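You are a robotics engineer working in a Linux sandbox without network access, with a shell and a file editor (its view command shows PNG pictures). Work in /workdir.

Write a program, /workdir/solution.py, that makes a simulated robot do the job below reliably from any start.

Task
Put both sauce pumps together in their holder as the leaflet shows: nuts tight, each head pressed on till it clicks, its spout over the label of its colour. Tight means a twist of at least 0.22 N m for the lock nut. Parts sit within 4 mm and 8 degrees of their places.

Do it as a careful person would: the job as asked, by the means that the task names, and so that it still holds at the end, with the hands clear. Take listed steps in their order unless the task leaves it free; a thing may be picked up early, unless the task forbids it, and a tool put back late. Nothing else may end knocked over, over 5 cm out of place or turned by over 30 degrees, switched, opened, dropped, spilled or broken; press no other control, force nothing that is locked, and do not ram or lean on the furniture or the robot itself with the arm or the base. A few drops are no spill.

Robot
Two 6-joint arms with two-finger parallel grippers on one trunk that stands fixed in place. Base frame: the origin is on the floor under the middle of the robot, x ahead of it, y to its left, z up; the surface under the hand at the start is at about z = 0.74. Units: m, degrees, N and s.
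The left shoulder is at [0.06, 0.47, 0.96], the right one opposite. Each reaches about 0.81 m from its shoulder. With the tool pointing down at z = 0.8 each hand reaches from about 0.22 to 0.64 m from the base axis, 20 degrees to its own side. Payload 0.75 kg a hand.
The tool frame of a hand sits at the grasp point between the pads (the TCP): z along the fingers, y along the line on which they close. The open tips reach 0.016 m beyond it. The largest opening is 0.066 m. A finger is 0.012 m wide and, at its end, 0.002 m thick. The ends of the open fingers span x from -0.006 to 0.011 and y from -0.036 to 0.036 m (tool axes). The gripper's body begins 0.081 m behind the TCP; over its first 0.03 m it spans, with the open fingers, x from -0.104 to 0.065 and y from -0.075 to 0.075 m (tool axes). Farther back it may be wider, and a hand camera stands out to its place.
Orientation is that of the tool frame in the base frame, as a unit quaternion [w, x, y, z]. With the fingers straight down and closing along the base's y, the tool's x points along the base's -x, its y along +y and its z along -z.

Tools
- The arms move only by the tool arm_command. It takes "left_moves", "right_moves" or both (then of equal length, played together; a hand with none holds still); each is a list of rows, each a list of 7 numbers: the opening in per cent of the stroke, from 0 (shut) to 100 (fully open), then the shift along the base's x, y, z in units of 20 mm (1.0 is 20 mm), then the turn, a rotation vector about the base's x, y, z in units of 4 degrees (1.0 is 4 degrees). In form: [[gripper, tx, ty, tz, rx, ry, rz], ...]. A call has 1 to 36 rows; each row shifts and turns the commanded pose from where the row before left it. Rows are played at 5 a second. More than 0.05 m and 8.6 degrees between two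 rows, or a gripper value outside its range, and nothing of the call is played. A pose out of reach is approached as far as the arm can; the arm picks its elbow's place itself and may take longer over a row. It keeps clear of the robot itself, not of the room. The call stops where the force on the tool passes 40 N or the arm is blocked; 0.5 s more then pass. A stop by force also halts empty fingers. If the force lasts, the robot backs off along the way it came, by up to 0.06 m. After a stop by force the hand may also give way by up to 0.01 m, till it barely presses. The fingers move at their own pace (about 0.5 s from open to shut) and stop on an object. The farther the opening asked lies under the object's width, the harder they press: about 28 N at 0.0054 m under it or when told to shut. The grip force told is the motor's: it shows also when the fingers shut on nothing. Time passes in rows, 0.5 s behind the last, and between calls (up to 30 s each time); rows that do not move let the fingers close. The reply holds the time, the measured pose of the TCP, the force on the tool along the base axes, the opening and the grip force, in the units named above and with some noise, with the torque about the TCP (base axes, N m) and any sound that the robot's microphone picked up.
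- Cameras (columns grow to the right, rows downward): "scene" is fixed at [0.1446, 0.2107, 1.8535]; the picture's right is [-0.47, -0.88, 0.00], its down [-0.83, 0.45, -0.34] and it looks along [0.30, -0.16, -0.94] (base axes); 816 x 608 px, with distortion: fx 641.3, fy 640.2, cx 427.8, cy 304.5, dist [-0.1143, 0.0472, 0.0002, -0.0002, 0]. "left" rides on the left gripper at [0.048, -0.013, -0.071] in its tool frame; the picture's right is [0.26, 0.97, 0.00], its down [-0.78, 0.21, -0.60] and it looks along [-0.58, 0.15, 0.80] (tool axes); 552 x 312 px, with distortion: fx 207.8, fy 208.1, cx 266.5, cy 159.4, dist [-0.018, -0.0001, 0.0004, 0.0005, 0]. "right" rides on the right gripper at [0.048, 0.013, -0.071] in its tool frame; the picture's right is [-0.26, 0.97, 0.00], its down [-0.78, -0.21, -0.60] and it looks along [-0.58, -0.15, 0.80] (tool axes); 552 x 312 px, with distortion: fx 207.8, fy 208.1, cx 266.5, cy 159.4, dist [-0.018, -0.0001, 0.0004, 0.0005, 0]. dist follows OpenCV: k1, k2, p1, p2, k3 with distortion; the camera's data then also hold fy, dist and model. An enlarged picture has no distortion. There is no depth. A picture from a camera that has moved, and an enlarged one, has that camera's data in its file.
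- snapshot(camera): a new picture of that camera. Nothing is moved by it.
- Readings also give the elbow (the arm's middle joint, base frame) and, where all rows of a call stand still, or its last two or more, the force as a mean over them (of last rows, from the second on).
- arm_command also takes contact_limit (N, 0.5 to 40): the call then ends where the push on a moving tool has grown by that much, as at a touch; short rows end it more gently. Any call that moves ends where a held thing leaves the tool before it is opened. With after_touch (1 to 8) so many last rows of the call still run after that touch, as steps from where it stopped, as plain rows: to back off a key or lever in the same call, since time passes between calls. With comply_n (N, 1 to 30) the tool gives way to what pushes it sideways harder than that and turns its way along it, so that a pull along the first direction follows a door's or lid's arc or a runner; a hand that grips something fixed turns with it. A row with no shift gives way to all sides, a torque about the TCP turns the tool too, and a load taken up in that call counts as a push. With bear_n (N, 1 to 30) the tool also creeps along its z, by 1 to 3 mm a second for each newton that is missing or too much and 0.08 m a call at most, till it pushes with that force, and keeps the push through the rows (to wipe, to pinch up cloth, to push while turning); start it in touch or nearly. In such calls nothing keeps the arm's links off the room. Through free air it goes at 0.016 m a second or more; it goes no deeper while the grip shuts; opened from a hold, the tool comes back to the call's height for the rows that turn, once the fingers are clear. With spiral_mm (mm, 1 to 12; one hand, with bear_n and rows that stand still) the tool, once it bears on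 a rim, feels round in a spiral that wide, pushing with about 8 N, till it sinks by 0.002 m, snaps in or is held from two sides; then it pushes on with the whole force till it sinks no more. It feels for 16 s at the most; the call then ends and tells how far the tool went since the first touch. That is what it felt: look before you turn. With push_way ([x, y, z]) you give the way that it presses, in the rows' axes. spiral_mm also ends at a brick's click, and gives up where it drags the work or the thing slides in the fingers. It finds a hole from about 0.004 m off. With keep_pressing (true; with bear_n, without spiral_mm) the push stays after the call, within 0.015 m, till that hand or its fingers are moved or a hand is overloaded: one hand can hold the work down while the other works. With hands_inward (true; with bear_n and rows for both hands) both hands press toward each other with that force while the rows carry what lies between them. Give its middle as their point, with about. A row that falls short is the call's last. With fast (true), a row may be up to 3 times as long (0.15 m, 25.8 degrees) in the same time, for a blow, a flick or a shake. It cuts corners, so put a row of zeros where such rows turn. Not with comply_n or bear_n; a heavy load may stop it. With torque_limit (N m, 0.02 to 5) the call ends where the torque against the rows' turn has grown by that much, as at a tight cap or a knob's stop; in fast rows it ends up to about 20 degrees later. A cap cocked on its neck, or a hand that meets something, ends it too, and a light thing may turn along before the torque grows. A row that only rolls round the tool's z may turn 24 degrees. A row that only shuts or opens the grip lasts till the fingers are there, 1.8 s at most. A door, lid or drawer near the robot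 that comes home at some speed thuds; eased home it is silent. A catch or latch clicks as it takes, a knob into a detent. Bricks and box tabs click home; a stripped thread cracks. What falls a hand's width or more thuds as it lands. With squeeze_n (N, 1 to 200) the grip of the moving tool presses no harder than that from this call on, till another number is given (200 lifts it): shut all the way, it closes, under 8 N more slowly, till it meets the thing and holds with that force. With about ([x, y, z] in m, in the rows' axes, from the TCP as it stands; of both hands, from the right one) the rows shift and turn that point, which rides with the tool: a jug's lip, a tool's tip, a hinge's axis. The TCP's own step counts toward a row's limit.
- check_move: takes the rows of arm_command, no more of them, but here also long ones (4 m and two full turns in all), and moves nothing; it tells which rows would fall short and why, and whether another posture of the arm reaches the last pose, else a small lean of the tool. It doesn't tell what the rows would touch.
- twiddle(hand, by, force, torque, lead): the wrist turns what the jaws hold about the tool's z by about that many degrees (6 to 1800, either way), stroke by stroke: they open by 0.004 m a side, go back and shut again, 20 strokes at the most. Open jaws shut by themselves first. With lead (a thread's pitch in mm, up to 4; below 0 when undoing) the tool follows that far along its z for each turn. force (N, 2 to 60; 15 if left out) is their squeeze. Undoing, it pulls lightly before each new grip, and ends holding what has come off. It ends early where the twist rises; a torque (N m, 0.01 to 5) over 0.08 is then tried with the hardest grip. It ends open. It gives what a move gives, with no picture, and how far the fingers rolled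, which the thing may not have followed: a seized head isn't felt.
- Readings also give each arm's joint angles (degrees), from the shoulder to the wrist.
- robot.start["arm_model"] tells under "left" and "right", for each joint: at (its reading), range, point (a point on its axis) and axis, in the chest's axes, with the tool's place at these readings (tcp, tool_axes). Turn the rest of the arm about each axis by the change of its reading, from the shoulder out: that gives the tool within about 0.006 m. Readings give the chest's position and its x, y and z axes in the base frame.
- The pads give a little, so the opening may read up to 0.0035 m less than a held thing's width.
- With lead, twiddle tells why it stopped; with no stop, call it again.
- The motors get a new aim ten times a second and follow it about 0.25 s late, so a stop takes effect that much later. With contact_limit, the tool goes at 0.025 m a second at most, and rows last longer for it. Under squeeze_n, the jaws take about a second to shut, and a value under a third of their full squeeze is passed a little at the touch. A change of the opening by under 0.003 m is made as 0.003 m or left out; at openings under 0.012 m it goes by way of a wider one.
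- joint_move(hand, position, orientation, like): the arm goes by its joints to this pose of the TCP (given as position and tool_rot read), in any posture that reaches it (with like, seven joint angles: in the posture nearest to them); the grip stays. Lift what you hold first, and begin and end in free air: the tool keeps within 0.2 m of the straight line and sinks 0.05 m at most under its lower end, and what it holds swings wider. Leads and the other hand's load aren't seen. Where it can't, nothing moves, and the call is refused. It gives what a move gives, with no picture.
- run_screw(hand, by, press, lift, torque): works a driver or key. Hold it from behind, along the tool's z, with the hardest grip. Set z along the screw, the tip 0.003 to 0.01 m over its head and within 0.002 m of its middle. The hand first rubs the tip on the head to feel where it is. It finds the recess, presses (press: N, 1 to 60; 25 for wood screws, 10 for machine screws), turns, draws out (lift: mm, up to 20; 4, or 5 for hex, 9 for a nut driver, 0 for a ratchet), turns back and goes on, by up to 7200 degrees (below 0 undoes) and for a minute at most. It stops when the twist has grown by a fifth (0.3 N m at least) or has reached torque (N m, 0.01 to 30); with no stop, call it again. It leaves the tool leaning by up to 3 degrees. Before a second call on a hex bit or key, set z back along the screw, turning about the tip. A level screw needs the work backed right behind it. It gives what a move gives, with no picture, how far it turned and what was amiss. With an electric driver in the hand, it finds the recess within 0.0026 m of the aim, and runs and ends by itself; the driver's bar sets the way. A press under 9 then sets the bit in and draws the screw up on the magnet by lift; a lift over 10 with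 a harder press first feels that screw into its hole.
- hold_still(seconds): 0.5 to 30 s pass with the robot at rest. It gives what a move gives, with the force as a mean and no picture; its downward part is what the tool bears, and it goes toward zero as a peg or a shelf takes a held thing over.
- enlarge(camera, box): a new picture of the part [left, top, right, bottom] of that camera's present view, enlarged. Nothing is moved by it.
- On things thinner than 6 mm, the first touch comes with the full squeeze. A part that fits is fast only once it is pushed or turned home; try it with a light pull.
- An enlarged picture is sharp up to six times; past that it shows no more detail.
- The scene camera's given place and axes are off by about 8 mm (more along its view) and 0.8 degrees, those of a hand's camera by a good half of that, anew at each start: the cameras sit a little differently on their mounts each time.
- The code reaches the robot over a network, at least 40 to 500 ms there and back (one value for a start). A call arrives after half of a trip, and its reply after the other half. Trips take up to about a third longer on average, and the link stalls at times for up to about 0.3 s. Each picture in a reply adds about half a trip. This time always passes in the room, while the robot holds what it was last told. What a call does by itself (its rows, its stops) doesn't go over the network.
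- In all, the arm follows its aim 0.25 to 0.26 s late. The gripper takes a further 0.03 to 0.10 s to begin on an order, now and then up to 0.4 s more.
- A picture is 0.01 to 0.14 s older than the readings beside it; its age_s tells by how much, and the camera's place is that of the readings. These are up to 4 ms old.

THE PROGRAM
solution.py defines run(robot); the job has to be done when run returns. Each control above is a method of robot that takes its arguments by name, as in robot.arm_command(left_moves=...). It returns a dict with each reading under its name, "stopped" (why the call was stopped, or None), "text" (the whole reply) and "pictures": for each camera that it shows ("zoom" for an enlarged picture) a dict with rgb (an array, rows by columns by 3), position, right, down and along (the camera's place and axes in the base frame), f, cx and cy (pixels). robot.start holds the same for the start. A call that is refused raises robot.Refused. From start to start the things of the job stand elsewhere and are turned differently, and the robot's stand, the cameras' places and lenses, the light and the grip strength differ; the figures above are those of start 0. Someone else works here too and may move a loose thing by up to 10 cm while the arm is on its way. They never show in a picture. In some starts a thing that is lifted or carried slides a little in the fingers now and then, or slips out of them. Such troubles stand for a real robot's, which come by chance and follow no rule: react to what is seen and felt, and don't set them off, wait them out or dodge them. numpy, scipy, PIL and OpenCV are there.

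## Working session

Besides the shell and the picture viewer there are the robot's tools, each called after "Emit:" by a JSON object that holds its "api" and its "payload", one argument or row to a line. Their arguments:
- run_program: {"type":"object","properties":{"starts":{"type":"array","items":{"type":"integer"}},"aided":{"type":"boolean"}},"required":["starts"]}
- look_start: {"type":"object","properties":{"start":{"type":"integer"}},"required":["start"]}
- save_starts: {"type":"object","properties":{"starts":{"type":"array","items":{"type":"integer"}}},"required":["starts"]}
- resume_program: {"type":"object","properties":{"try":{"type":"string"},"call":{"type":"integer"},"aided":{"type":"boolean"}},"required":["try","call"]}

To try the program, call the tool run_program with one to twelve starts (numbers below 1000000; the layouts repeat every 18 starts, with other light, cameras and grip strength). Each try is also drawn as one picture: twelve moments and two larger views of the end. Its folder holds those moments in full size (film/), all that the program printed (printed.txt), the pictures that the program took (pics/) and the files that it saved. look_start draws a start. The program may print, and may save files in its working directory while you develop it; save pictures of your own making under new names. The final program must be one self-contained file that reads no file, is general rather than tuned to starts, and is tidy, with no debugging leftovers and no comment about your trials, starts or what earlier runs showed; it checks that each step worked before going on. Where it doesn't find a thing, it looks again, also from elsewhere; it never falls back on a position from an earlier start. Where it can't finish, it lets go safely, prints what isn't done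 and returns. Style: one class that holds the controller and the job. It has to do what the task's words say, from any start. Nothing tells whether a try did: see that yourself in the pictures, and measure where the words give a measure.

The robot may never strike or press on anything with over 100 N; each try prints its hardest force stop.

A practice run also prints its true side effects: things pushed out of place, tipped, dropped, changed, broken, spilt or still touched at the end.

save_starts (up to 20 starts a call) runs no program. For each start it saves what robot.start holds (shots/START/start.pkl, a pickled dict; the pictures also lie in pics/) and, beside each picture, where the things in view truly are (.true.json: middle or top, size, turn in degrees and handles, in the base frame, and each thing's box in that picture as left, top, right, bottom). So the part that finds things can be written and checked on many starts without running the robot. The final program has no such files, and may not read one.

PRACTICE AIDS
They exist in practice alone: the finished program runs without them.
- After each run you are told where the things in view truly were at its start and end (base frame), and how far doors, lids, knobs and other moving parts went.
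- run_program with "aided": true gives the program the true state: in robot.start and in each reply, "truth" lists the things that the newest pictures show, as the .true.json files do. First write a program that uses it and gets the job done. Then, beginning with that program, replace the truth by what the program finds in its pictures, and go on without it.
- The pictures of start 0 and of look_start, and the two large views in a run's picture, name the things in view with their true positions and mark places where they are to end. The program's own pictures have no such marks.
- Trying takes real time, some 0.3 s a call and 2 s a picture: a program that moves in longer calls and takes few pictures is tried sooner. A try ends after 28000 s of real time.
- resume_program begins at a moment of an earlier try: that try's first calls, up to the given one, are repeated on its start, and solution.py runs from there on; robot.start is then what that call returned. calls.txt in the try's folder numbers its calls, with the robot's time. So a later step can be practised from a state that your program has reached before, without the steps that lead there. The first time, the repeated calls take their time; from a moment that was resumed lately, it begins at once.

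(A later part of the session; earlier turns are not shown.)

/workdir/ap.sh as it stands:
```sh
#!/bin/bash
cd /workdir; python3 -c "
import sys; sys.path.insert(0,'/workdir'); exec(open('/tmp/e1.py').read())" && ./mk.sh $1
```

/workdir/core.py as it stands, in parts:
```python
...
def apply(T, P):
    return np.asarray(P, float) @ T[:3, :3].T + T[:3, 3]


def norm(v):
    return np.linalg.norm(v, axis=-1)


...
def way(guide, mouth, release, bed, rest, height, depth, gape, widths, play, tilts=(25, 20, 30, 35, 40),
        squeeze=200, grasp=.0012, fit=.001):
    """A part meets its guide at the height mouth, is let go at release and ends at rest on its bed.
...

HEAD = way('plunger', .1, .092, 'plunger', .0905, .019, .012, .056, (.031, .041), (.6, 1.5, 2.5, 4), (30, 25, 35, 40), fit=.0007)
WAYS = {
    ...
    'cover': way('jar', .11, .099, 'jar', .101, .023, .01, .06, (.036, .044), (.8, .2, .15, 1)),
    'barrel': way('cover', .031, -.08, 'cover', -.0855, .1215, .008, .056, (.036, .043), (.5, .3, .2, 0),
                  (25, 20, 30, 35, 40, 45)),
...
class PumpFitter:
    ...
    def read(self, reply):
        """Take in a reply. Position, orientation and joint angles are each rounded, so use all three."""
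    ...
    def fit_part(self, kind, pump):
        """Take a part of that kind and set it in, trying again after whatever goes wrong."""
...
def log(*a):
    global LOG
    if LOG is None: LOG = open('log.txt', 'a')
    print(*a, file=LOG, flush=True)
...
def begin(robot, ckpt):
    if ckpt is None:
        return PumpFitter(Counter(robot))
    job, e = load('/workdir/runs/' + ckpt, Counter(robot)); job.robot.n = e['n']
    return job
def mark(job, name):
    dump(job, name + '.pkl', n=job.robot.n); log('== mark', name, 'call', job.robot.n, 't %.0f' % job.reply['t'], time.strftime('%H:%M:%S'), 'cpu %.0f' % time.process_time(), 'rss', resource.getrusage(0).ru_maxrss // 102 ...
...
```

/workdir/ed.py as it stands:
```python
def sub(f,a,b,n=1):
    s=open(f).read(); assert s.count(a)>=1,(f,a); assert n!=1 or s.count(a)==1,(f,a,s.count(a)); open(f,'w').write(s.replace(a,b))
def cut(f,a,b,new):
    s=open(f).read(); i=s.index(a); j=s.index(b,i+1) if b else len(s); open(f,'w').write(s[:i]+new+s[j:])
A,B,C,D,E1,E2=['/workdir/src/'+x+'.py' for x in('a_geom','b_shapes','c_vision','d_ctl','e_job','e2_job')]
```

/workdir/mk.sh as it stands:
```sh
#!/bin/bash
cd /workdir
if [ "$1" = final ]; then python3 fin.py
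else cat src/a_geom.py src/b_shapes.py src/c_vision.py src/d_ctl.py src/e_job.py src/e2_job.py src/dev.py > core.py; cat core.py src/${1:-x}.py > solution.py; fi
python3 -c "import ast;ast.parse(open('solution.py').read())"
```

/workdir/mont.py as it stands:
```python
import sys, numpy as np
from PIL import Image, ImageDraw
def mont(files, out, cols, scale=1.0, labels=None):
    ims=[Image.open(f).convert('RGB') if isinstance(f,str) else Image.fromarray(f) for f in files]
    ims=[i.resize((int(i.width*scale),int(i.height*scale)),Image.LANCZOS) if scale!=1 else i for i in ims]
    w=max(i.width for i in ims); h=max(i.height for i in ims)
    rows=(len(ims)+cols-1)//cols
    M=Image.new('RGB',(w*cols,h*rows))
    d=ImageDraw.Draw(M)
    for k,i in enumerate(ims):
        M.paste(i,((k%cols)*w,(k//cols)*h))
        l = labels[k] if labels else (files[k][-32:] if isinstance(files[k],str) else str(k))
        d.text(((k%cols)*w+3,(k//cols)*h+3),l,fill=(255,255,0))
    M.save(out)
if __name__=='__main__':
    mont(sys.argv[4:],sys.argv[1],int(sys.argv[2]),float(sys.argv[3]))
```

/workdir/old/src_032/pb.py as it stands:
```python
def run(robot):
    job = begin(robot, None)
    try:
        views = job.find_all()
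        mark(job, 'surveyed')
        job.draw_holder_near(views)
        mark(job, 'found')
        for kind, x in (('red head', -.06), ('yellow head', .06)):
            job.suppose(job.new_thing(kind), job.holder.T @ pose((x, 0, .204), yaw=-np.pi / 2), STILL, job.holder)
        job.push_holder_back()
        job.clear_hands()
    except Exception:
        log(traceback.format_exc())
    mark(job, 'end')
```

View /workdir/v/a.png

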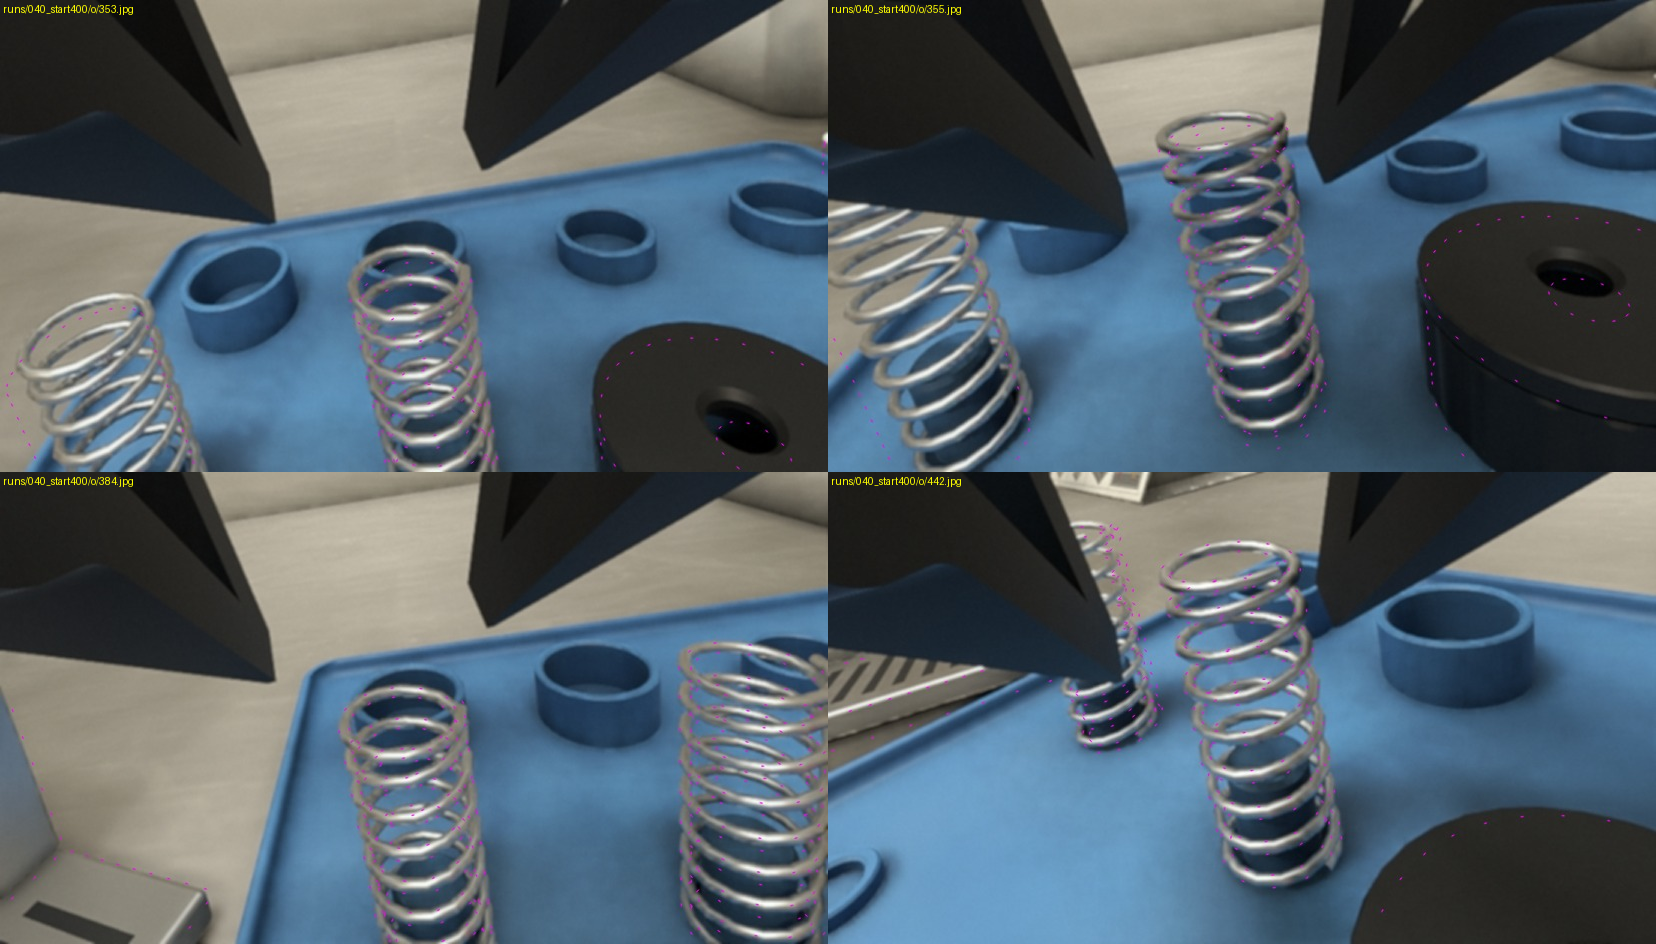

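```bash
cd /workdir && cat > t20.py <<'EOF'
import re,glob,collections,numpy as np
np.set_printoptions(precision=1,suppress=True,linewidth=200)
for f in sorted(glob.glob('runs/03[2-9]_start*/log.txt')+glob.glob('runs/040_start*/log.txt')):
    L=open(f).read().split('\n'); kind=None; out=[]; last=None
    for i,l in enumerate(L):
        m=re.match(r'\s+look (\d+) (\w) ([a-z ]+) [01]\.\d\d n\d+ s([\d.]+) \[(.*?)\]',l)
        if l.startswith('  shut'): kind=last; k=0
        if l.startswith('  enter') or l.startswith('TROUBLE') or l.startswith('== mark'): kind=None
        if m:
            last=m[3]
            if kind==m[3]:
                v=np.array(m[5].split(),float); k+=1
                if np.linalg.norm(v[:3])>3.5 or np.linalg.norm(v[3:5])>4: out.append('%s@%s#%d%s'%(kind,m[1],k,v))
    if out: print(f.split('/')[1],*out)
EOF
python3 t20.py | cut -c1-400; grep -l "slipped" runs/0[23]*/log.txt runs/0[23]*/printed.txt; grep -h "slipped" runs/0[23]*/printed.txt runs/0[23]*/log.txt | sort | uniq -c
```

```text
032_start199 jar@90#2[ 2.   0.1 -7.5 -0.4 -0.5  0.7] spring@307#1[ 3.2  2.8 -0.3 -3.2  3.8 -0. ] spring@311#3[-1.  -2.6  6.1  4.  -1.7 -0. ] spring@316#5[ 1.1 -0.9 -3.7  1.4 -1.   0. ]
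032_start209 jar@131#2[-0.6 -0.6 -5.3 -0.4  0.2 -0.1] spring@336#1[ 0.5  0.3  7.5 -1.4  1.6 -0. ] yellow head@819#1[ 3.4  3.  -0.2  0.3 -0.1 -3.1]
032_start213 spring@345#4[ 4.8  3.1 -6.1  1.7 -3.4  0. ]
035_start360 spring@292#2[ 1.1  0.2 -2.8 -4.8  2.9  0. ] spring@293#3[-0.9 -3.1  2.2  7.3 -5.5  0.1]
035_start362 spring@278#1[-0.1 -0.9  7.4 -0.9  0.4 -0. ] spring@282#3[ 0.5 -1.6 -5.1  0.9  0.6 -0. ] spring@284#4[ 0.   2.   4.  -0.   0.3  0. ] spring@289#7[ 1.  -2.4 -4.6 -1.  -0.5  0. ]
035_start364 jar@77#2[-0.6 -1.5 -5.2 -1.1  0.3 -0.4]
035_start366 spring@257#1[ 3.5  2.2  0.3 -1.7  4.8  0. ] spring@261#3[-1.3 -3.6  0.4  3.6 -3.5 -0. ] spring@264#4[-1.9 -0.4  4.7 -1.2  0.3  0. ]
035_start367 jar@49#1[ 1.  -3.4 -0.7 -1.4  0.2 -0.3] spring@249#1[ 3.6  2.6 -0.3 -1.3  4.5  0. ] spring@253#3[-2.3 -3.3  0.7  3.  -4.2  0.1] spring@261#4[-0.6  1.1  5.9 -0.2  0.6  0. ] spring@262#5[-0.  -1.6 -4.2 -0.1  0.  -0. ] spring@267#6[-0.3  1.   4.7 -0.4  0.2  0. ] spring@268#7[ 0.  -1.3 -4.  -0.1 -1.  -0. ]
035_start368 cover@108#4[-0.1 -0.2  0.5 -4.6 -1.9 -1.9] spring@302#2[-0.3 -0.   7.2 -1.2 -0.3 -0. ] spring@315#8[ 0.1  0.4 -5.9  2.4 -1.4  0. ]
035_start375 jar@149#2[-0.9 -0.6 -3.8 -0.5  0.5  0.3] spring@356#5[-1.8 -1.5  3.1  0.2 -0.   0. ]
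038_start0 jar@50#1[-0.7 -2.1 -4.8 -1.1  0.7 -0.5]
039_start0 red head@93#3[-0.3 -3.2 -3.  -1.9 -6.1 -1. ]
039_start1 yellow head@128#3[ 2.8 -4.  -3.6 -1.4  0.4  0.3]
039_start10 yellow head@93#1[ 1.  -0.   1.1  4.5  2.3  2.6]
039_start14 red head@95#3[-1.4 -4.4 -3.2 -2.5 -4.6  1.5]
039_start2 red head@113#1[ 0.  -6.9 -0.5 -0.2  3.1 -9.5]
039_start3 red head@95#3[ 2.  -2.5 -2.5 -1.2 -1.6 -2.1]
039_start4 yellow head@130#4[ 0.5 -0.  -0.4 -0.7  5.1  0.2]
039_start5 red head@223#1[-2.   4.4  0.9  1.5  0.2  6.3]
039_start6 red head@128#1[-0.4 -1.1  1.6  2.6 -3.1 -3.6] red head@135#3[ 4.2 -4.9 -3.9 -1.8 -3.5  0.9]
039_start7 yellow head@122#3[-1.9 -7.1 -1.3 -4.  -1.1 -0.4]
039_start8 spring@127#3[ 2.7 -2.5 -1.9 -0.  -0.8  0.7]
039_start9 red head@93#3[ 3.9 -3.2 -0.7  2.2 -0.1  1.4]
040_start400 jar@76#1[ 0.3  3.7 -0.7  0.3  0.5 -1.7] jar@102#1[-0.3  3.5 -0.3  0.2  0.8 -1.6] red head@967#3[-4.9 -7.4  0.8 -1.6  3.3 -1.7]
040_start405 plunger@330#1[ 0.1 -3.5  1.3  1.1  2.   0. ] nut@540#3[ 0.2 -6.7 -2.3 -1.4  0.6 -1.7] yellow head@804#1[ 1.6  5.4 -0.6  0.6  2.5  6.5] yellow head@812#2[-1.4 -8.8 -0.9 -4.5  5.6 -2.4]
040_start406 jar@49#1[ -1.2   0.  -14.3  -0.3   0.2   0.2] jar@73#1[ -2.1   1.  -15.7  -0.4   2.1  -0.1] spring@297#1[ 3.6  2.4  1.1 -1.7  3.  -0. ] spring@311#6[-1.   1.4  7.3  0.6 -0.   0. ]
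040_start407 yellow head@928#3[-0.5 -3.5 -1.6 -1.5 -0.7 -0.7]
040_start408 plunger@417#2[ 1.4  1.4 -1.1  4.3 -4.1  0.2]
040_start409 nut@403#1[ 0.5  0.1 -5.3  0.5 -0.1  0. ] nut@413#4[ 1.2  1.6 -3.5  3.8 -3.3 -0. ]
040_start411 jar@98#1[  3.6   1.  -13.1   0.7  -1.7  -0.3]
runs/032_start209/log.txt
runs/038_start9/log.txt
runs/036_start7216/printed.txt
runs/036_start9005/printed.txt
      1 Setting in the cover: the cover slipped out of the fingers.
      1 Setting in the red head: the red head slipped out of the fingers.
      1 TROUBLE the spring slipped out of the fingers
      1 TROUBLE the yellow head slipped out of the fingers
```

```bash
cd /workdir; grep "== mark" runs/040_start404/log.txt runs/040_start407/log.txt | cut -c1-110; cat src/pb.py; cat > /tmp/e1.py <<'EOF'
from ed import *
sub(D,"way('cover', .031, -.08, 'cover', -.0855, .1215, .008, .056, (.036, .043)","way('cover', .031, -.068, 'cover', -.0855, .1215, -.003, .056, (.034, .043)")
sub(D,"'plunger', .0905, .019, .012, .056, (.031, .041)","'plunger', .0905, .019, .005, .056, (.031, .041)")
EOF
./ap.sh x; cat runs/040_start404/calls.txt | sed -n 140,147p | cut -c1-120
```

```text
runs/040_start404/log.txt:== mark found call 40 t 69 16:51:18 cpu 32 rss 259
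runs/040_start404/log.txt:== mark jar_red call 63 t 145 16:52:34 cpu 34 rss 259
runs/040_start404/log.txt:== mark jar_yellow call 87 t 197 16:53:29 cpu 36 rss 259
runs/040_start404/log.txt:== mark cover_red call 111 t 249 16:54:33 cpu 39 rss 259
runs/040_start404/log.txt:== mark cover_yellow call 143 t 314 16:56:08 cpu 43 rss 259
runs/040_start404/log.txt:== mark barrel_yellow call 257 t 602 17:14:22 cpu 536 rss 259
runs/040_start404/log.txt:== mark end call 334 t 808 17:26:27 cpu 1030 rss 259
runs/040_start407/log.txt:== mark found call 70 t 156 16:52:00 cpu 30 rss 259
runs/040_start407/log.txt:== mark jar_yellow call 131 t 280 16:54:08 cpu 38 rss 259
runs/040_start407/log.txt:== mark jar_red call 153 t 323 16:55:02 cpu 40 rss 259
runs/040_start407/log.txt:== mark cover_yellow call 179 t 370 16:56:06 cpu 43 rss 259
runs/040_start407/log.txt:== mark cover_red call 242 t 504 16:58:33 cpu 51 rss 259
runs/040_start407/log.txt:== mark barrel_red call 272 t 573 16:59:57 cpu 54 rss 259
runs/040_start407/log.txt:== mark barrel_yellow call 331 t 719 17:04:02 cpu 111 rss 259
runs/040_start407/log.txt:== mark ball_red call 353 t 773 17:04:58 cpu 113 rss 259
runs/040_start407/log.txt:== mark ball_yellow call 374 t 823 17:05:51 cpu 115 rss 259
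runs/040_start407/log.txt:== mark spring_red call 411 t 911 17:07:44 cpu 120 rss 259
runs/040_start407/log.txt:== mark spring_yellow call 442 t 977 17:09:13 cpu 125 rss 259
runs/040_start407/log.txt:== mark plunger_red call 472 t 1046 17:10:57 cpu 128 rss 259
runs/040_start407/log.txt:== mark plunger_yellow call 495 t 1096 17:12:08 cpu 131 rss 259
runs/040_start407/log.txt:== mark nut_red call 601 t 1397 17:22:42 cpu 139 rss 259
runs/040_start407/log.txt:== mark nut_yellow call 711 t 1694 17:34:36 cpu 146 rss 259
runs/040_start407/log.txt:== mark collar_red call 741 t 1758 17:36:14 cpu 149 rss 259
runs/040_start407/log.txt:== mark collar_yellow call 770 t 1825 17:37:59 cpu 152 rss 259
runs/040_start407/log.txt:== mark head_red call 879 t 2096 17:48:45 cpu 183 rss 259
runs/040_start407/log.txt:== mark head_yellow call 958 t 2280 17:54:20 cpu 208 rss 259
runs/040_start407/log.txt:== mark end call 1048 t 2480 18:06:20 cpu 216 rss 259
def run(robot):
    job = begin(robot, None)
    try:
        job.find_all()
        mark(job, 'surveyed')
        job.draw_holder_near()
        mark(job, 'found')
        for kind, x in (('red head', -.06), ('yellow head', .06)):
            job.suppose(job.new_thing(kind), job.holder.T @ pose((x, 0, .204), yaw=-np.pi / 2), STILL, job.holder)
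        job.push_holder_back()
        job.clear_hands()
    except Exception:
        log(traceback.format_exc())
    mark(job, 'end')
140 311.9 s arm_command
141 314.4 s arm_command
142 314.6 s enlarge
143 315.2 s enlarge
144 320.4 s arm_command
145 324.6 s arm_command
146 324.8 s enlarge
147 328.6 s arm_command
```

```bash
cd /workdir && cat > src/rb.py <<'EOF'
def run(robot):
    job = begin(robot, '040_start404/cover_yellow.pkl')
    try:
        for pump in sorted(job.pumps, key=lambda pump: -norm(apply(job.holder.T, (pump.x, 0, 0)) - job.right.points[1])):
            job.fit_part('barrel', pump); mark(job, 'barrel_' + pump.colour)
    except Exception:
        log(traceback.format_exc())
EOF
./mk.sh rb && echo ok
```

```text
ok
```

Emit:
{"api": "resume_program", "payload": {
  "try": "040_start404",
  "call": 143,
  "aided": true
}}

```text
start 404: the program ran to its end; ended at 508 s after 84 calls; force stops 0; side effects: none; picture: runs/041_start404/film.png
truly, at the start (base frame, m): sauce pump holder middle [0.453, 0.017, 0.787], turned 107.0 degrees; square sauce jar middle [0.54, 0.416, 0.8], turned -157.0 degrees; jar cover middle [0.403, 0.424, 0.76], turned -95.0 degrees; pump barrel middle [0.535, -0.191, 0.808], turned -90.0 degrees; pump plunger middle [0.477, -0.481, 0.79], turned -144.0 degrees; return spring middle [0.46, -0.191, 0.775], turned -90.0 degrees; valve ball middle [0.39, -0.191, 0.753], turned -90.0 degrees; portion collar middle [0.315, -0.191, 0.752], turned -90.0 degrees; square sauce jar middle [0.54, 0.276, 0.8], turned -95.0 degrees; jar cover middle [0.391, 0.289, 0.76], turned -95.0 degrees; pump barrel middle [0.535, -0.256, 0.808], turned -90.0 degrees; pump plunger middle [0.558, -0.409, 0.795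], turned 45.0 degrees; return spring middle [0.46, -0.256, 0.775], turned -90.0 degrees; valve ball middle [0.39, -0.256, 0.753], turned -90.0 degrees; portion collar middle [0.315, -0.256, 0.752], turned -90.0 degrees; lock nut middle [0.45, -0.313, 0.757], turned -90.0 degrees
truly, at the end (base frame, m): sauce pump holder middle [0.453, 0.017, 0.787], turned 107.0 degrees; square sauce jar middle [0.412, 0.066, 0.807], turned 107.0 degrees; jar cover middle [0.448, -0.049, 0.868], turned -163.0 degrees; pump barrel middle [0.448, -0.049, 0.831], turned -72.0 degrees; pump plunger middle [0.477, -0.481, 0.79], turned -144.0 degrees; return spring middle [0.46, -0.191, 0.775], turned -90.0 degrees; valve ball middle [0.39, -0.191, 0.753], turned -90.0 degrees; portion collar middle [0.315, -0.191, 0.752], turned -90.0 degrees; square sauce jar middle [0.447, -0.048, 0.807], turned -163.0 degrees; jar cover middle [0.412, 0.065, 0.868], turned -163.0 degrees; pump barrel middle [0.412, 0.065, 0.831], turned -79.0 degrees; pump plunger middle [0.558, -0.409, 0.795], turned 45.0 degrees; return spring middle [0.46, -0.256, 0.775], turned -90.0 degrees; valve ball middle [0.39, -0.256, 0.753], turned -90.0 degrees; portion collar middle [0.315, -0.256, 0.752], turned -90.0 degrees; lock nut middle [0.45, -0.313, 0.757], turned -90.0 degrees
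Setting in the barrel: the barrel caught on the cover.
Setting in the barrel: the barrel caught on the cover.
```

```bash
cd /workdir && cat runs/041_start404/log.txt | cut -c1-170
```

```text
  hold cost 0.9 right
   look 146 r barrel 0.83 n93 s1.4 [ 0.1  1.9  0.   0.   0.  -0. ] T[5 -3 -0 y-90 t0 z0.745]
      colour 0.90
   look 148 r barrel 0.83 n93 s1.4 [ 0.1  0.2  0.  -0.   0.  -0. ] T[5 -4 -0 y-90 t0 z0.745]
      colour 0.94
  shut 0.0364 32.8 [ 0.5  -0.55  0.49  0.1   0.07  0.24]
   look 153 r barrel 0.89 n75 s0.5 [-0.3 -0.1 -0.  -0.2  0.8 -0. ] T[5 -4 0 y-90 t0 z0.779]
      moved barrel (0.45, 0.8)
   look 156 r barrel 0.68 n75 s1.3 [-2.1  0.1 -5.4  0.   1.3 -0. ] T[8 4 -3 y-78 t11 z0.889]
   look 156 r cover none  T[6 -5 -0 y1 t0 z0.853]
   look 157 l cover 0.84 n130 s1.5 [ 0.5 -1.2  0.1  0.  -0.  -0.1] T[5 -4 -0 y1 t0 z0.853]
   look 157 l barrel 0.40 n57 s4.0  T[8 4 -3 y-78 t11 z0.889]
  off [-0.71  0.66  1.91  0.16 -0.03 -0.06] change [ 2.53 -1.4   5.47 -0.04 -1.28 -0.06]
   look 163 r barrel 0.67 n74 s0.6 [-0.1  0.3 -0.1  0.   0.2  0. ] T[8 3 -3 y-79 t12 z0.883]
   look 163 r cover none  T[5 -4 -0 y1 t0 z0.853]
   look 164 l cover 0.81 n122 s0.5 [ 0.2 -0.1 -0.   0.  -0.   0. ] T[5 -4 -0 y1 t0 z0.853]
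   look 164 l barrel 0.46 n36 s2.8  T[8 3 -3 y-79 t12 z0.883]
  off [ 0.45  0.56 -1.55 -0.01 -0.14  0.21] change [ 0.27 -0.42  0.05 -0.03 -0.22  0.03]
   look 169 l cover 0.81 n118 s0.4 [ 0.1 -0.1 -0.  -0.  -0.   0. ] T[5 -4 -0 y1 t0 z0.853]
   look 169 l barrel 0.52 n40 s2.7  T[7 1 -3 y-78 t12 z0.880]
  enter 9 [  3.64   4.42   3.69   1.81   0.43 -99.84] [0.1, 1.8, 4.5]
TROUBLE the barrel caught on the cover
   look 172 r barrel 0.63 n74 s1.3 [-0.4  0.8 -0.2 -0.1  0.9 -0. ] T[7 1 -3 y-79 t10 z0.894]
   look 172 r cover none  T[6 -4 -0 y1 t0 z0.853]
   look 173 l cover 0.80 n143 s0.8 [ 0.6 -0.6 -0.   0.  -0.   0.2] T[5 -3 -0 y0 t0 z0.853]
   look 173 l barrel 0.49 n46 s2.4  T[7 1 -3 y-79 t10 z0.894]
  off [ 0.   -0.37 -1.28 -0.1  -0.01  0.42] change [ 0.98 -1.47  0.23  0.09 -0.87  0.22]
   look 179 l cover 0.83 n120 s1.1 [ 0.1  0.1 -0.  -0.  -0.  -0. ] T[5 -4 -0 y1 t0 z0.853]
   look 179 l barrel 0.39 n42 s3.0  T[4 -2 -2 y-78 t10 z0.880]
  enter 9 [  4.86   4.29   2.97   1.8    0.29 -99.53] [3.0, 3.2, 5.7]
TROUBLE the barrel caught on the cover
      moved barrel (0.65, 1.6)
   look 183 r barrel 0.81 n77 s3.5 [ 4.8  8.1 -1.   6.4 -4.7 -0. ] T[5 -2 -1 y-79 t8 z0.898]
   look 183 r cover none  T[5 -4 0 y1 t0 z0.853]
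   look 184 l cover 0.83 n137 s0.7 [ 0.2 -0.5  0.   0.   0.   0.5] T[5 -3 0 y0 t0 z0.853]
   look 184 l barrel 0.95 n52 s1.5 [-0.1  1.2 -1.9  0.2 -0.   0. ] T[5 -3 1 y-79 t8 z0.898]
  off [-1.27  0.05 -0.25  0.13  0.3   0.05] change [-4.47 -9.65  1.3  -6.6   4.71  0.51]
   look 190 r barrel 0.80 n79 s1.1 [ 0.1  0.1  0.7 -0.1  0.1  0. ] T[5 -2 -0 y-79 t1 z0.889]
   look 190 r cover 0.98 n13 s1.0 [-0.3 -0.3 -0.  -0.   0.  -0.3] T[5 -2 -0 y0 t0 z0.853]
   look 191 l cover 0.83 n115 s0.6 [ 0.   0.  -0.  -0.  -0.   0.1] T[5 -2 -0 y0 t0 z0.853]
   look 191 l barrel 0.92 n45 s1.4 [ 0.3  0.6 -0.7  0.1 -0.3  0. ] T[5 -2 1 y-79 t1 z0.890]
  off [ 0.7  -0.64  1.11  0.06 -0.11  0.2 ] change [-0.55 -0.54 -0.76 -0.    0.05 -0.21]
   look 194 l cover 0.91 n109 s0.5 [-0.  -0.  -0.   0.  -0.   0.1] T[5 -2 -0 y0 t0 z0.853]
   look 194 l barrel 0.92 n52 s1.0 [-0.1 -0.2 -0.4 -0.1 -0.9  0. ] T[6 -2 0 y-79 t0 z0.870]
  enter 9 [   0.25   -0.64  -14.16    0.58   -0.9  -100.02] [2.9, 5.4, 0.3]
  enter 25 [ -0.36  -0.63 -27.06  -0.1   -0.24 -99.98] [3.0, 5.0, -0.2]
  enter 99 [   0.19    1.11  -98.82    0.22    0.27 -100.1 ] [0.9, 2.2, -1.7]
   look 199 l cover 0.96 n85 s1.3 [ 0.9 -0.9  0.1  0.1  0.1  0. ] T[6 -2 -0 y-0 t0 z0.853]
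   look 199 l barrel 0.77 n86 s0.8 [-0.1 -0.  -0.2  0.  -0.1 -0. ] T[6 -2 1 y-79 t0 z0.768]
   look 200 r cover 0.97 n48 s1.5 [-0.1 -0.   0.1 -0.   0.  -0.1] T[6 -2 -0 y-0 t0 z0.853]
   look 200 r barrel 0.86 n66 s1.6 [ 0.  -0.1 -0.   0.1 -0.   0. ] T[6 -2 1 y-79 t0 z0.768]
  seated True [-0.03  0.14 -0.18 -0.08 -0.03  0.  ]
== mark barrel_yellow call 200 t 446 18:21:48 cpu 6 rss 124
  hold cost 0.0 right
   look 202 r barrel 0.84 n98 s0.8 [ 0.6  0.6 -0.  -0.   0.  -0. ] T[5 -2 -0 y-90 t0 z0.745]
      colour 0.91
   look 204 r barrel 0.82 n101 s0.8 [ 0.2  0.1 -0.  -0.  -0.   0. ] T[5 -2 -0 y-90 t0 z0.745]
      colour 0.93
  shut 0.0366 32.8 [ 0.27  1.07 -0.95 -0.18 -0.03  0.69]
   look 209 r barrel 0.74 n81 s0.7 [ 0.5 -0.6  0.3 -0.9  0.2  0. ] T[5 -2 -0 y-90 t1 z0.780]
   look 212 r barrel 0.86 n79 s0.8 [ 0.4  0.1  0.2  0.1 -0.3  0. ] T[6 -1 -1 y-73 t1 z0.903]
   look 212 r cover 1.00 n28 s0.6 [ 0.5  0.6 -0.1  0.   0.  -0. ] T[5 -2 -1 y0 t0 z0.853]
   look 213 l cover 0.82 n142 s0.6 [ 0.3  0.1 -0.   0.  -0.  -0.1] T[5 -2 -1 y0 t0 z0.853]
   look 213 l barrel 0.77 n55 s1.3 [ 0.7  0.3 -0.7  0.  -0.1 -0. ] T[6 -2 -0 y-73 t1 z0.903]
  off [ 0.21  0.58 -1.18  0.09 -0.14 -0.04] change [ 0.01  0.08 -0.16 -0.14  0.38  0.01]
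   look 221 l cover 0.88 n119 s0.4 [ 0.1  0.  -0.  -0.   0.  -0.1] T[5 -2 -1 y0 t0 z0.853]
   look 221 l barrel 0.73 n47 s0.5 [ 0.  -0.  -0.1 -0.1 -0.5 -0. ] T[5 -2 -0 y-73 t0 z0.875]
  enter 9 [  0.1    0.8   -9.27   0.47  -0.5  -89.86] [1.7, 3.1, -0.5]
  enter 25 [ -0.97  -1.2  -24.28  -0.2    0.02 -89.9 ] [2.0, 0.7, -1.5]
  enter 99 [  0.46  -0.65 -97.06   0.19   0.15 -90.05] [0.2, 0.7, -0.7]
   look 226 l cover 0.94 n94 s1.6 [ 1.  -1.2  0.1  0.1  0.1 -0. ] T[5 -2 -1 y0 t0 z0.853]
   look 226 l barrel 0.77 n86 s1.1 [-0.2  0.2 -0.2 -0.  -0.1  0. ] T[5 -2 0 y-72 t0 z0.768]
   look 227 r cover 0.95 n62 s1.5 [-0.   0.   0.2 -0.1  0.  -0. ] T[5 -2 -1 y0 t0 z0.853]
   look 227 r barrel 0.83 n83 s1.4 [ 0.  -0.2 -0.1  0.   0.1  0. ] T[5 -2 0 y-72 t0 z0.768]
  seated True [-0.    0.18 -0.3   0.01  0.   -0.  ]
== mark barrel_red call 227 t 506 18:23:12 cpu 9 rss 125
```

```bash
cd /workdir; awk '/SPILL yellow head/{c++} c==1' runs/040_start401/log.txt | grep -v "^yellow head\|examine \[0.[0-5]" | head -60 | cut -c1-170; echo; echo ---- 411;  awk '/SPILL yellow head/{c++} c==1' runs/040_start411/log.txt | grep -v "^yellow head\|examine \[0.[0-5]" | head -20 | cut -c1-170
```

```text
SPILL yellow head [ 450.17 -441.54  838.58] h 0.10
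TROUBLE dropped on purpose
  examine [0.87 0.87] [ 425.19 -544.03  757.33] 91 
  examine [0.91 0.87] [ 425.54 -544.23  756.93] 91 
  hold cost 100.0 right
  hold cost 100.0 left
  meeting 24 cost 1.8
  spare hold right 1.2910096504250257 (0.05, 0, 0.018) 0
   look 818 r yellow head 0.62 n85 s1.9 [-1.2  0.3  0.7 -3.4  2.3  0.1] 
      colour 0.25
TROUBLE the yellow head is not where it was
  examine [0.94 0.92] [ 425.15 -544.89  756.98] 91 
  examine [0.93 0.93] [ 425.32 -545.06  756.79] 91 
  hold cost 100.0 right
  hold cost 100.0 left
  meeting 29 cost 1.8
  spare hold right 1.3608949096350194 (0.05, 0, 0.018) 15
   look 843 r yellow head 0.63 n106 s2.0 [-1.2  0.4  0.3  0.5 -0.4  0.2] 
      colour 0.42
   look 845 r yellow head 0.66 n86 s1.5 [-0.1  0.2  0.3 -1.1  0.7  0. ] 
      colour 0.27
  shut 0.0 25.8 [ 0.17 -0.05  2.69  0.03 -0.11  0.28]
TROUBLE the fingers missed the yellow head
  hold cost 100.0 right
  hold cost 100.0 left
  meeting 28 cost 1.8
  spare hold right 1.23575895996743 (0.05, 0, 0.018) 15
   look 853 r yellow head 0.67 n103 s0.7 [-0.   0.  -0.2  0.1 -0.   0. ] 
      colour 0.34
   look 855 r yellow head 0.64 n88 s1.4 [-0.1  0.2  0.1 -0.2  0.2  0.1] 
      colour 0.23
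  shut 0.0 26.2 [ 0.49  1.5   1.35  0.   -0.14  0.02]
TROUBLE the fingers missed the yellow head
  hold cost 100.0 right
  hold cost 100.0 left
  meeting 26 cost 1.8
  spare hold right 1.7317824583339703 (0.04, 0, 0.018) 15
   look 863 r yellow head 0.68 n128 s0.5 [-0.   0.  -0.1 -0.3  0.2 -0. ] 
      colour 0.40
   look 865 r yellow head 0.67 n107 s0.8 [-0.   0.1  0.1 -0.2  0.2  0. ] 
      colour 0.32
  shut 0.0 25.6 [ 0.52 -0.37  0.43 -0.06 -0.22 -0.23]
TROUBLE the fingers missed the yellow head
  hold cost 100.0 right
  hold cost 100.0 left
  meeting 25 cost 1.8
  spare hold right 2.0460495415324873 (0.04, 0, 0.018) 15
   look 873 r yellow head 0.69 n129 s0.4 [ 0.   0.  -0.3 -0.2  0.1  0. ] 
      colour 0.39
   look 875 r yellow head 0.66 n107 s0.7 [-0.1  0.   0.1 -0.2  0.1  0. ] 
      colour 0.29
  shut 0.0 26.0 [ 1.34 -0.13  1.22 -0.09 -0.04 -0.2 ]
TROUBLE the fingers missed the yellow head
  hold cost 100.0 right
  hold cost 100.0 left
  meeting 15 cost 1.8
  spare hold right 1.6501466456717986 (0.05, 0, 0.018) 0
   look 885 r yellow head 0.66 n85 s1.5 [-0.1 -0.   0.4 -2.5  1.5  0. ] 
      colour 0.23
TROUBLE the yellow head is not where it was

---- 411
SPILL yellow head [ 462.04 -306.86  828.18] h 0.09
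TROUBLE dropped on purpose
  examine [0.86 0.76] [ 450.52 -396.15  756.81] 58 
  examine [0.8  0.69] [ 451.31 -395.92  756.77] 57 
  hold cost 100.0 right
  hold cost 100.0 left
TROUBLE the yellow head is out of reach
  hold cost 100.0 right
  hold cost 100.0 left
TROUBLE the yellow head is out of reach
  hold cost 100.0 right
  hold cost 100.0 left
TROUBLE the yellow head is out of reach
  hold cost 100.0 right
  hold cost 100.0 left
TROUBLE the yellow head is out of reach
  hold cost 100.0 right
  hold cost 100.0 left
TROUBLE the yellow head is out of reach
  hold cost 100.0 right
```

```bash
cd /workdir && echo --- 407; grep -B14 "TROUBLE the nut caught\|TROUBLE the red head caught" runs/040_start407/log.txt | cut -c1-170; echo --- 404; grep -B14 "TROUBLE the cover caught" runs/040_start404/log.txt | cut -c1-170
```

```text
--- 407
   look 507 r nut 0.89 n54 s1.7 [ 1.4  1.4  1.1  0.3 -0.5 -0. ] T[-4 72 -37 y-90 t0 z0.745]
   look 510 r nut 0.89 n52 s1.7 [-0.6 -0.2 -0.1 -0.4  0.6 -0. ] T[66 -375 -205 y-90 t0 z0.745]
   look 510 r barrel 0.86 n46 s1.9 [-1.  -1.5  0.3  0.2 -0.1  0.2] T[3 -3 -0 y-82 t0 z0.768]
   look 510 r plunger 0.93 n16 s0.4 [ 0.1  0.1 -0.  -0.1  0.2 -0. ] T[3 -2 -0 y91 t0 z0.856]
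   look 511 l barrel 0.80 n79 s0.4 [-0.2  0.  -0.   0.   0.   0.1] T[3 -3 -0 y-82 t0 z0.768]
   look 511 l plunger 0.84 n20 s0.6 [ 0.2 -0.2 -0.   0.1 -0.1 -0. ] T[3 -2 0 y91 t0 z0.856]
      moved nut (0.86, 4.2)
   look 511 l nut 0.87 n40 s1.6 [-0.2 -0.4  0.3  0.1  0.2 -0. ] T[65 -375 -205 y-90 t0 z0.745]
  off [-0.33 -0.3  -1.51 -0.13  0.1   0.03] change [-0.28 -1.72  0.12  0.3  -0.86  0.17]
      moved barrel (0.8, 3.5)
   look 515 l barrel 0.81 n79 s1.4 [ 0.6  1.4 -0.  -0.   0.1 -0.2] T[2 -4 -0 y-82 t0 z0.768]
   look 515 l plunger 0.97 n14 s1.5 [ 0.5 -0.1 -0.1 -0.1  0.1 -0.2] T[1 -3 0 y91 t1 z0.856]
   look 515 l nut 0.94 n40 s1.4 [-0.3 -0.8  0.2  0.2 -0.4 -0. ] T[68 -376 -192 y-90 t0 z0.745]
  enter 9 [-2.16 -2.22  1.8   0.03 -1.41 71.01] [-1.3, -2.8, 4.3]
TROUBLE the nut caught on the plunger
--
   look 838 r red head 0.81 n76 s2.3 [-0.8 -0.2  0.5 -0.6  0.6 -0.4] 
  off [ 0.46  0.01  0.48  0.1  -0.12  0.03] change [-1.04  1.77 -0.61  0.69 -0.51  0.49]
   look 843 l red head 0.82 n83 s0.8 [ 0.1  0.1 -0.1  0.4 -0.4  0.3] 
   look 843 l nut 0.64 n26 s1.5 [ 0.2  0.2 -0.1  0.1 -0.  -0.1] T[-10 -122 -1 y-92 t0 z0.874]
   look 843 l plunger 0.65 n14 s1.3 [ 0.  -0.1  0.   0.1 -0.  -0.1] T[2 -3 1 y85 t0 z0.856]
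   look 844 r nut 0.97 n56 s3.2 [ 0.4  0.1 -0.2  0.   0.1 -0.1] T[-11 -122 -0 y-92 t0 z0.874]
   look 844 r plunger 0.90 n26 s1.4 [-0.  -0.  -0.1  0.1  0.1 -0. ] T[1 -3 1 y85 t0 z0.856]
   look 844 r red head 0.86 n82 s2.2 [-0.8  0.2  0.  -0.2  0.3 -0.4] 
  off [ 0.84 -0.46 -0.4  -0.16 -0.14 -0.1 ] change [ 1.36 -0.22 -0.28 -0.39 -0.18 -0.29]
   look 852 r nut 0.97 n56 s1.7 [ 0.1  0.1 -0.1  0.   0.  -0. ] T[-11 -123 -0 y-92 t0 z0.874]
      moved plunger None
   look 852 r plunger 0.90 n26 s2.5 [ 0.8 -1.   0.   0.2  0.4 -0.4] T[1 -3 1 y85 t2 z0.856]
   look 852 r red head 0.80 n80 s2.6 [-0.5  0.1  2.1 -0.1  0.1 -0.3] 
  enter 8 [  2.06  -0.07   4.81   0.06  -1.93 -89.71] [-0.4, -0.1, 6.9]
TROUBLE the red head caught on the plunger
--- 404
  shut 0.0406 32.8 [ 0.39 -0.2   0.06 -0.03 -0.14  0.19]
   look 120 l cover 0.87 n93 s0.7 [ 0.9 -0.1  0.3  0.2 -0.5  0. ] T[4 -4 1 y0 t0 z0.779]
   look 123 l cover 0.88 n92 s0.3 [ 0.  -0.  -0.1  0.1  0.1 -0.1] T[4 -2 -0 y0 t1 z0.877]
   look 123 l holder none  T[4 -3 -1 y-0 t0 z0.740]
   look 123 l jar 0.84 n19 s2.3 [ 2.  -0.2  0.1  0.   0.  -0.1] T[3 -2 -0 y-0 t0 z0.752]
   look 124 r holder 0.95 n70 s1.4 [ 0.1  0.1  0.   0.  -0.  -0.2] T[3 -3 -1 y-0 t0 z0.740]
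   look 124 r jar 0.98 n53 s1.5 [ 0.1  0.5  0.1 -0.1  0.  -0.2] T[3 -2 -0 y0 t0 z0.752]
      moved cover None
   look 124 r cover 0.98 n106 s1.6 [ 0.3  0.1  0.2  0.1  0.5 -0.1] T[5 -3 1 y1 t1 z0.877]
  off [ 0.78 -0.57  0.49 -0.11 -0.06  0.03] change [ 2.26  0.5   0.11 -0.16 -0.52 -0.24]
   look 129 r holder 0.94 n72 s3.5 [-0.5 -0.  -0.   0.  -0.   0.1] T[4 -2 -1 y-0 t0 z0.740]
   look 129 r jar 0.97 n27 s1.2 [-0.2 -0.1 -0.  -0.   0.   0.1] T[3 -3 -0 y0 t0 z0.752]
   look 129 r cover 0.96 n105 s2.0 [-0.4  1.4  0.1  1.   0.3 -0.3] T[4 -2 -1 y1 t1 z0.861]
  enter 9 [  5.01  -1.92   0.36   0.84  -0.36 -90.55] [-2.3, 2.5, 3.0]
TROUBLE the cover caught on the jar
```

```bash
cd /workdir && ls runs/040_start401/o | grep jpg | tail -22 | tr '\n' ' '; ls runs/040_start411/o | grep jpg | tail -4; python3 mont.py v/a.png 2 1 runs/040_start401/o/84[01].jpg runs/040_start401/o/843.jpg runs/040_start401/o/845.jpg $(ls runs/040_start411/o/*.jpg | tail -2)
```

```text
770.jpg 778.jpg 781.jpg 783.jpg 815.jpg 816.jpg 818.jpg 840.jpg 841.jpg 843.jpg 845.jpg 853.jpg 855.jpg 863.jpg 865.jpg 873.jpg 875.jpg 885.jpg 907.jpg 908.jpg 910.jpg 912.jpg 743.jpg
744.jpg
747.jpg
748.jpg
```

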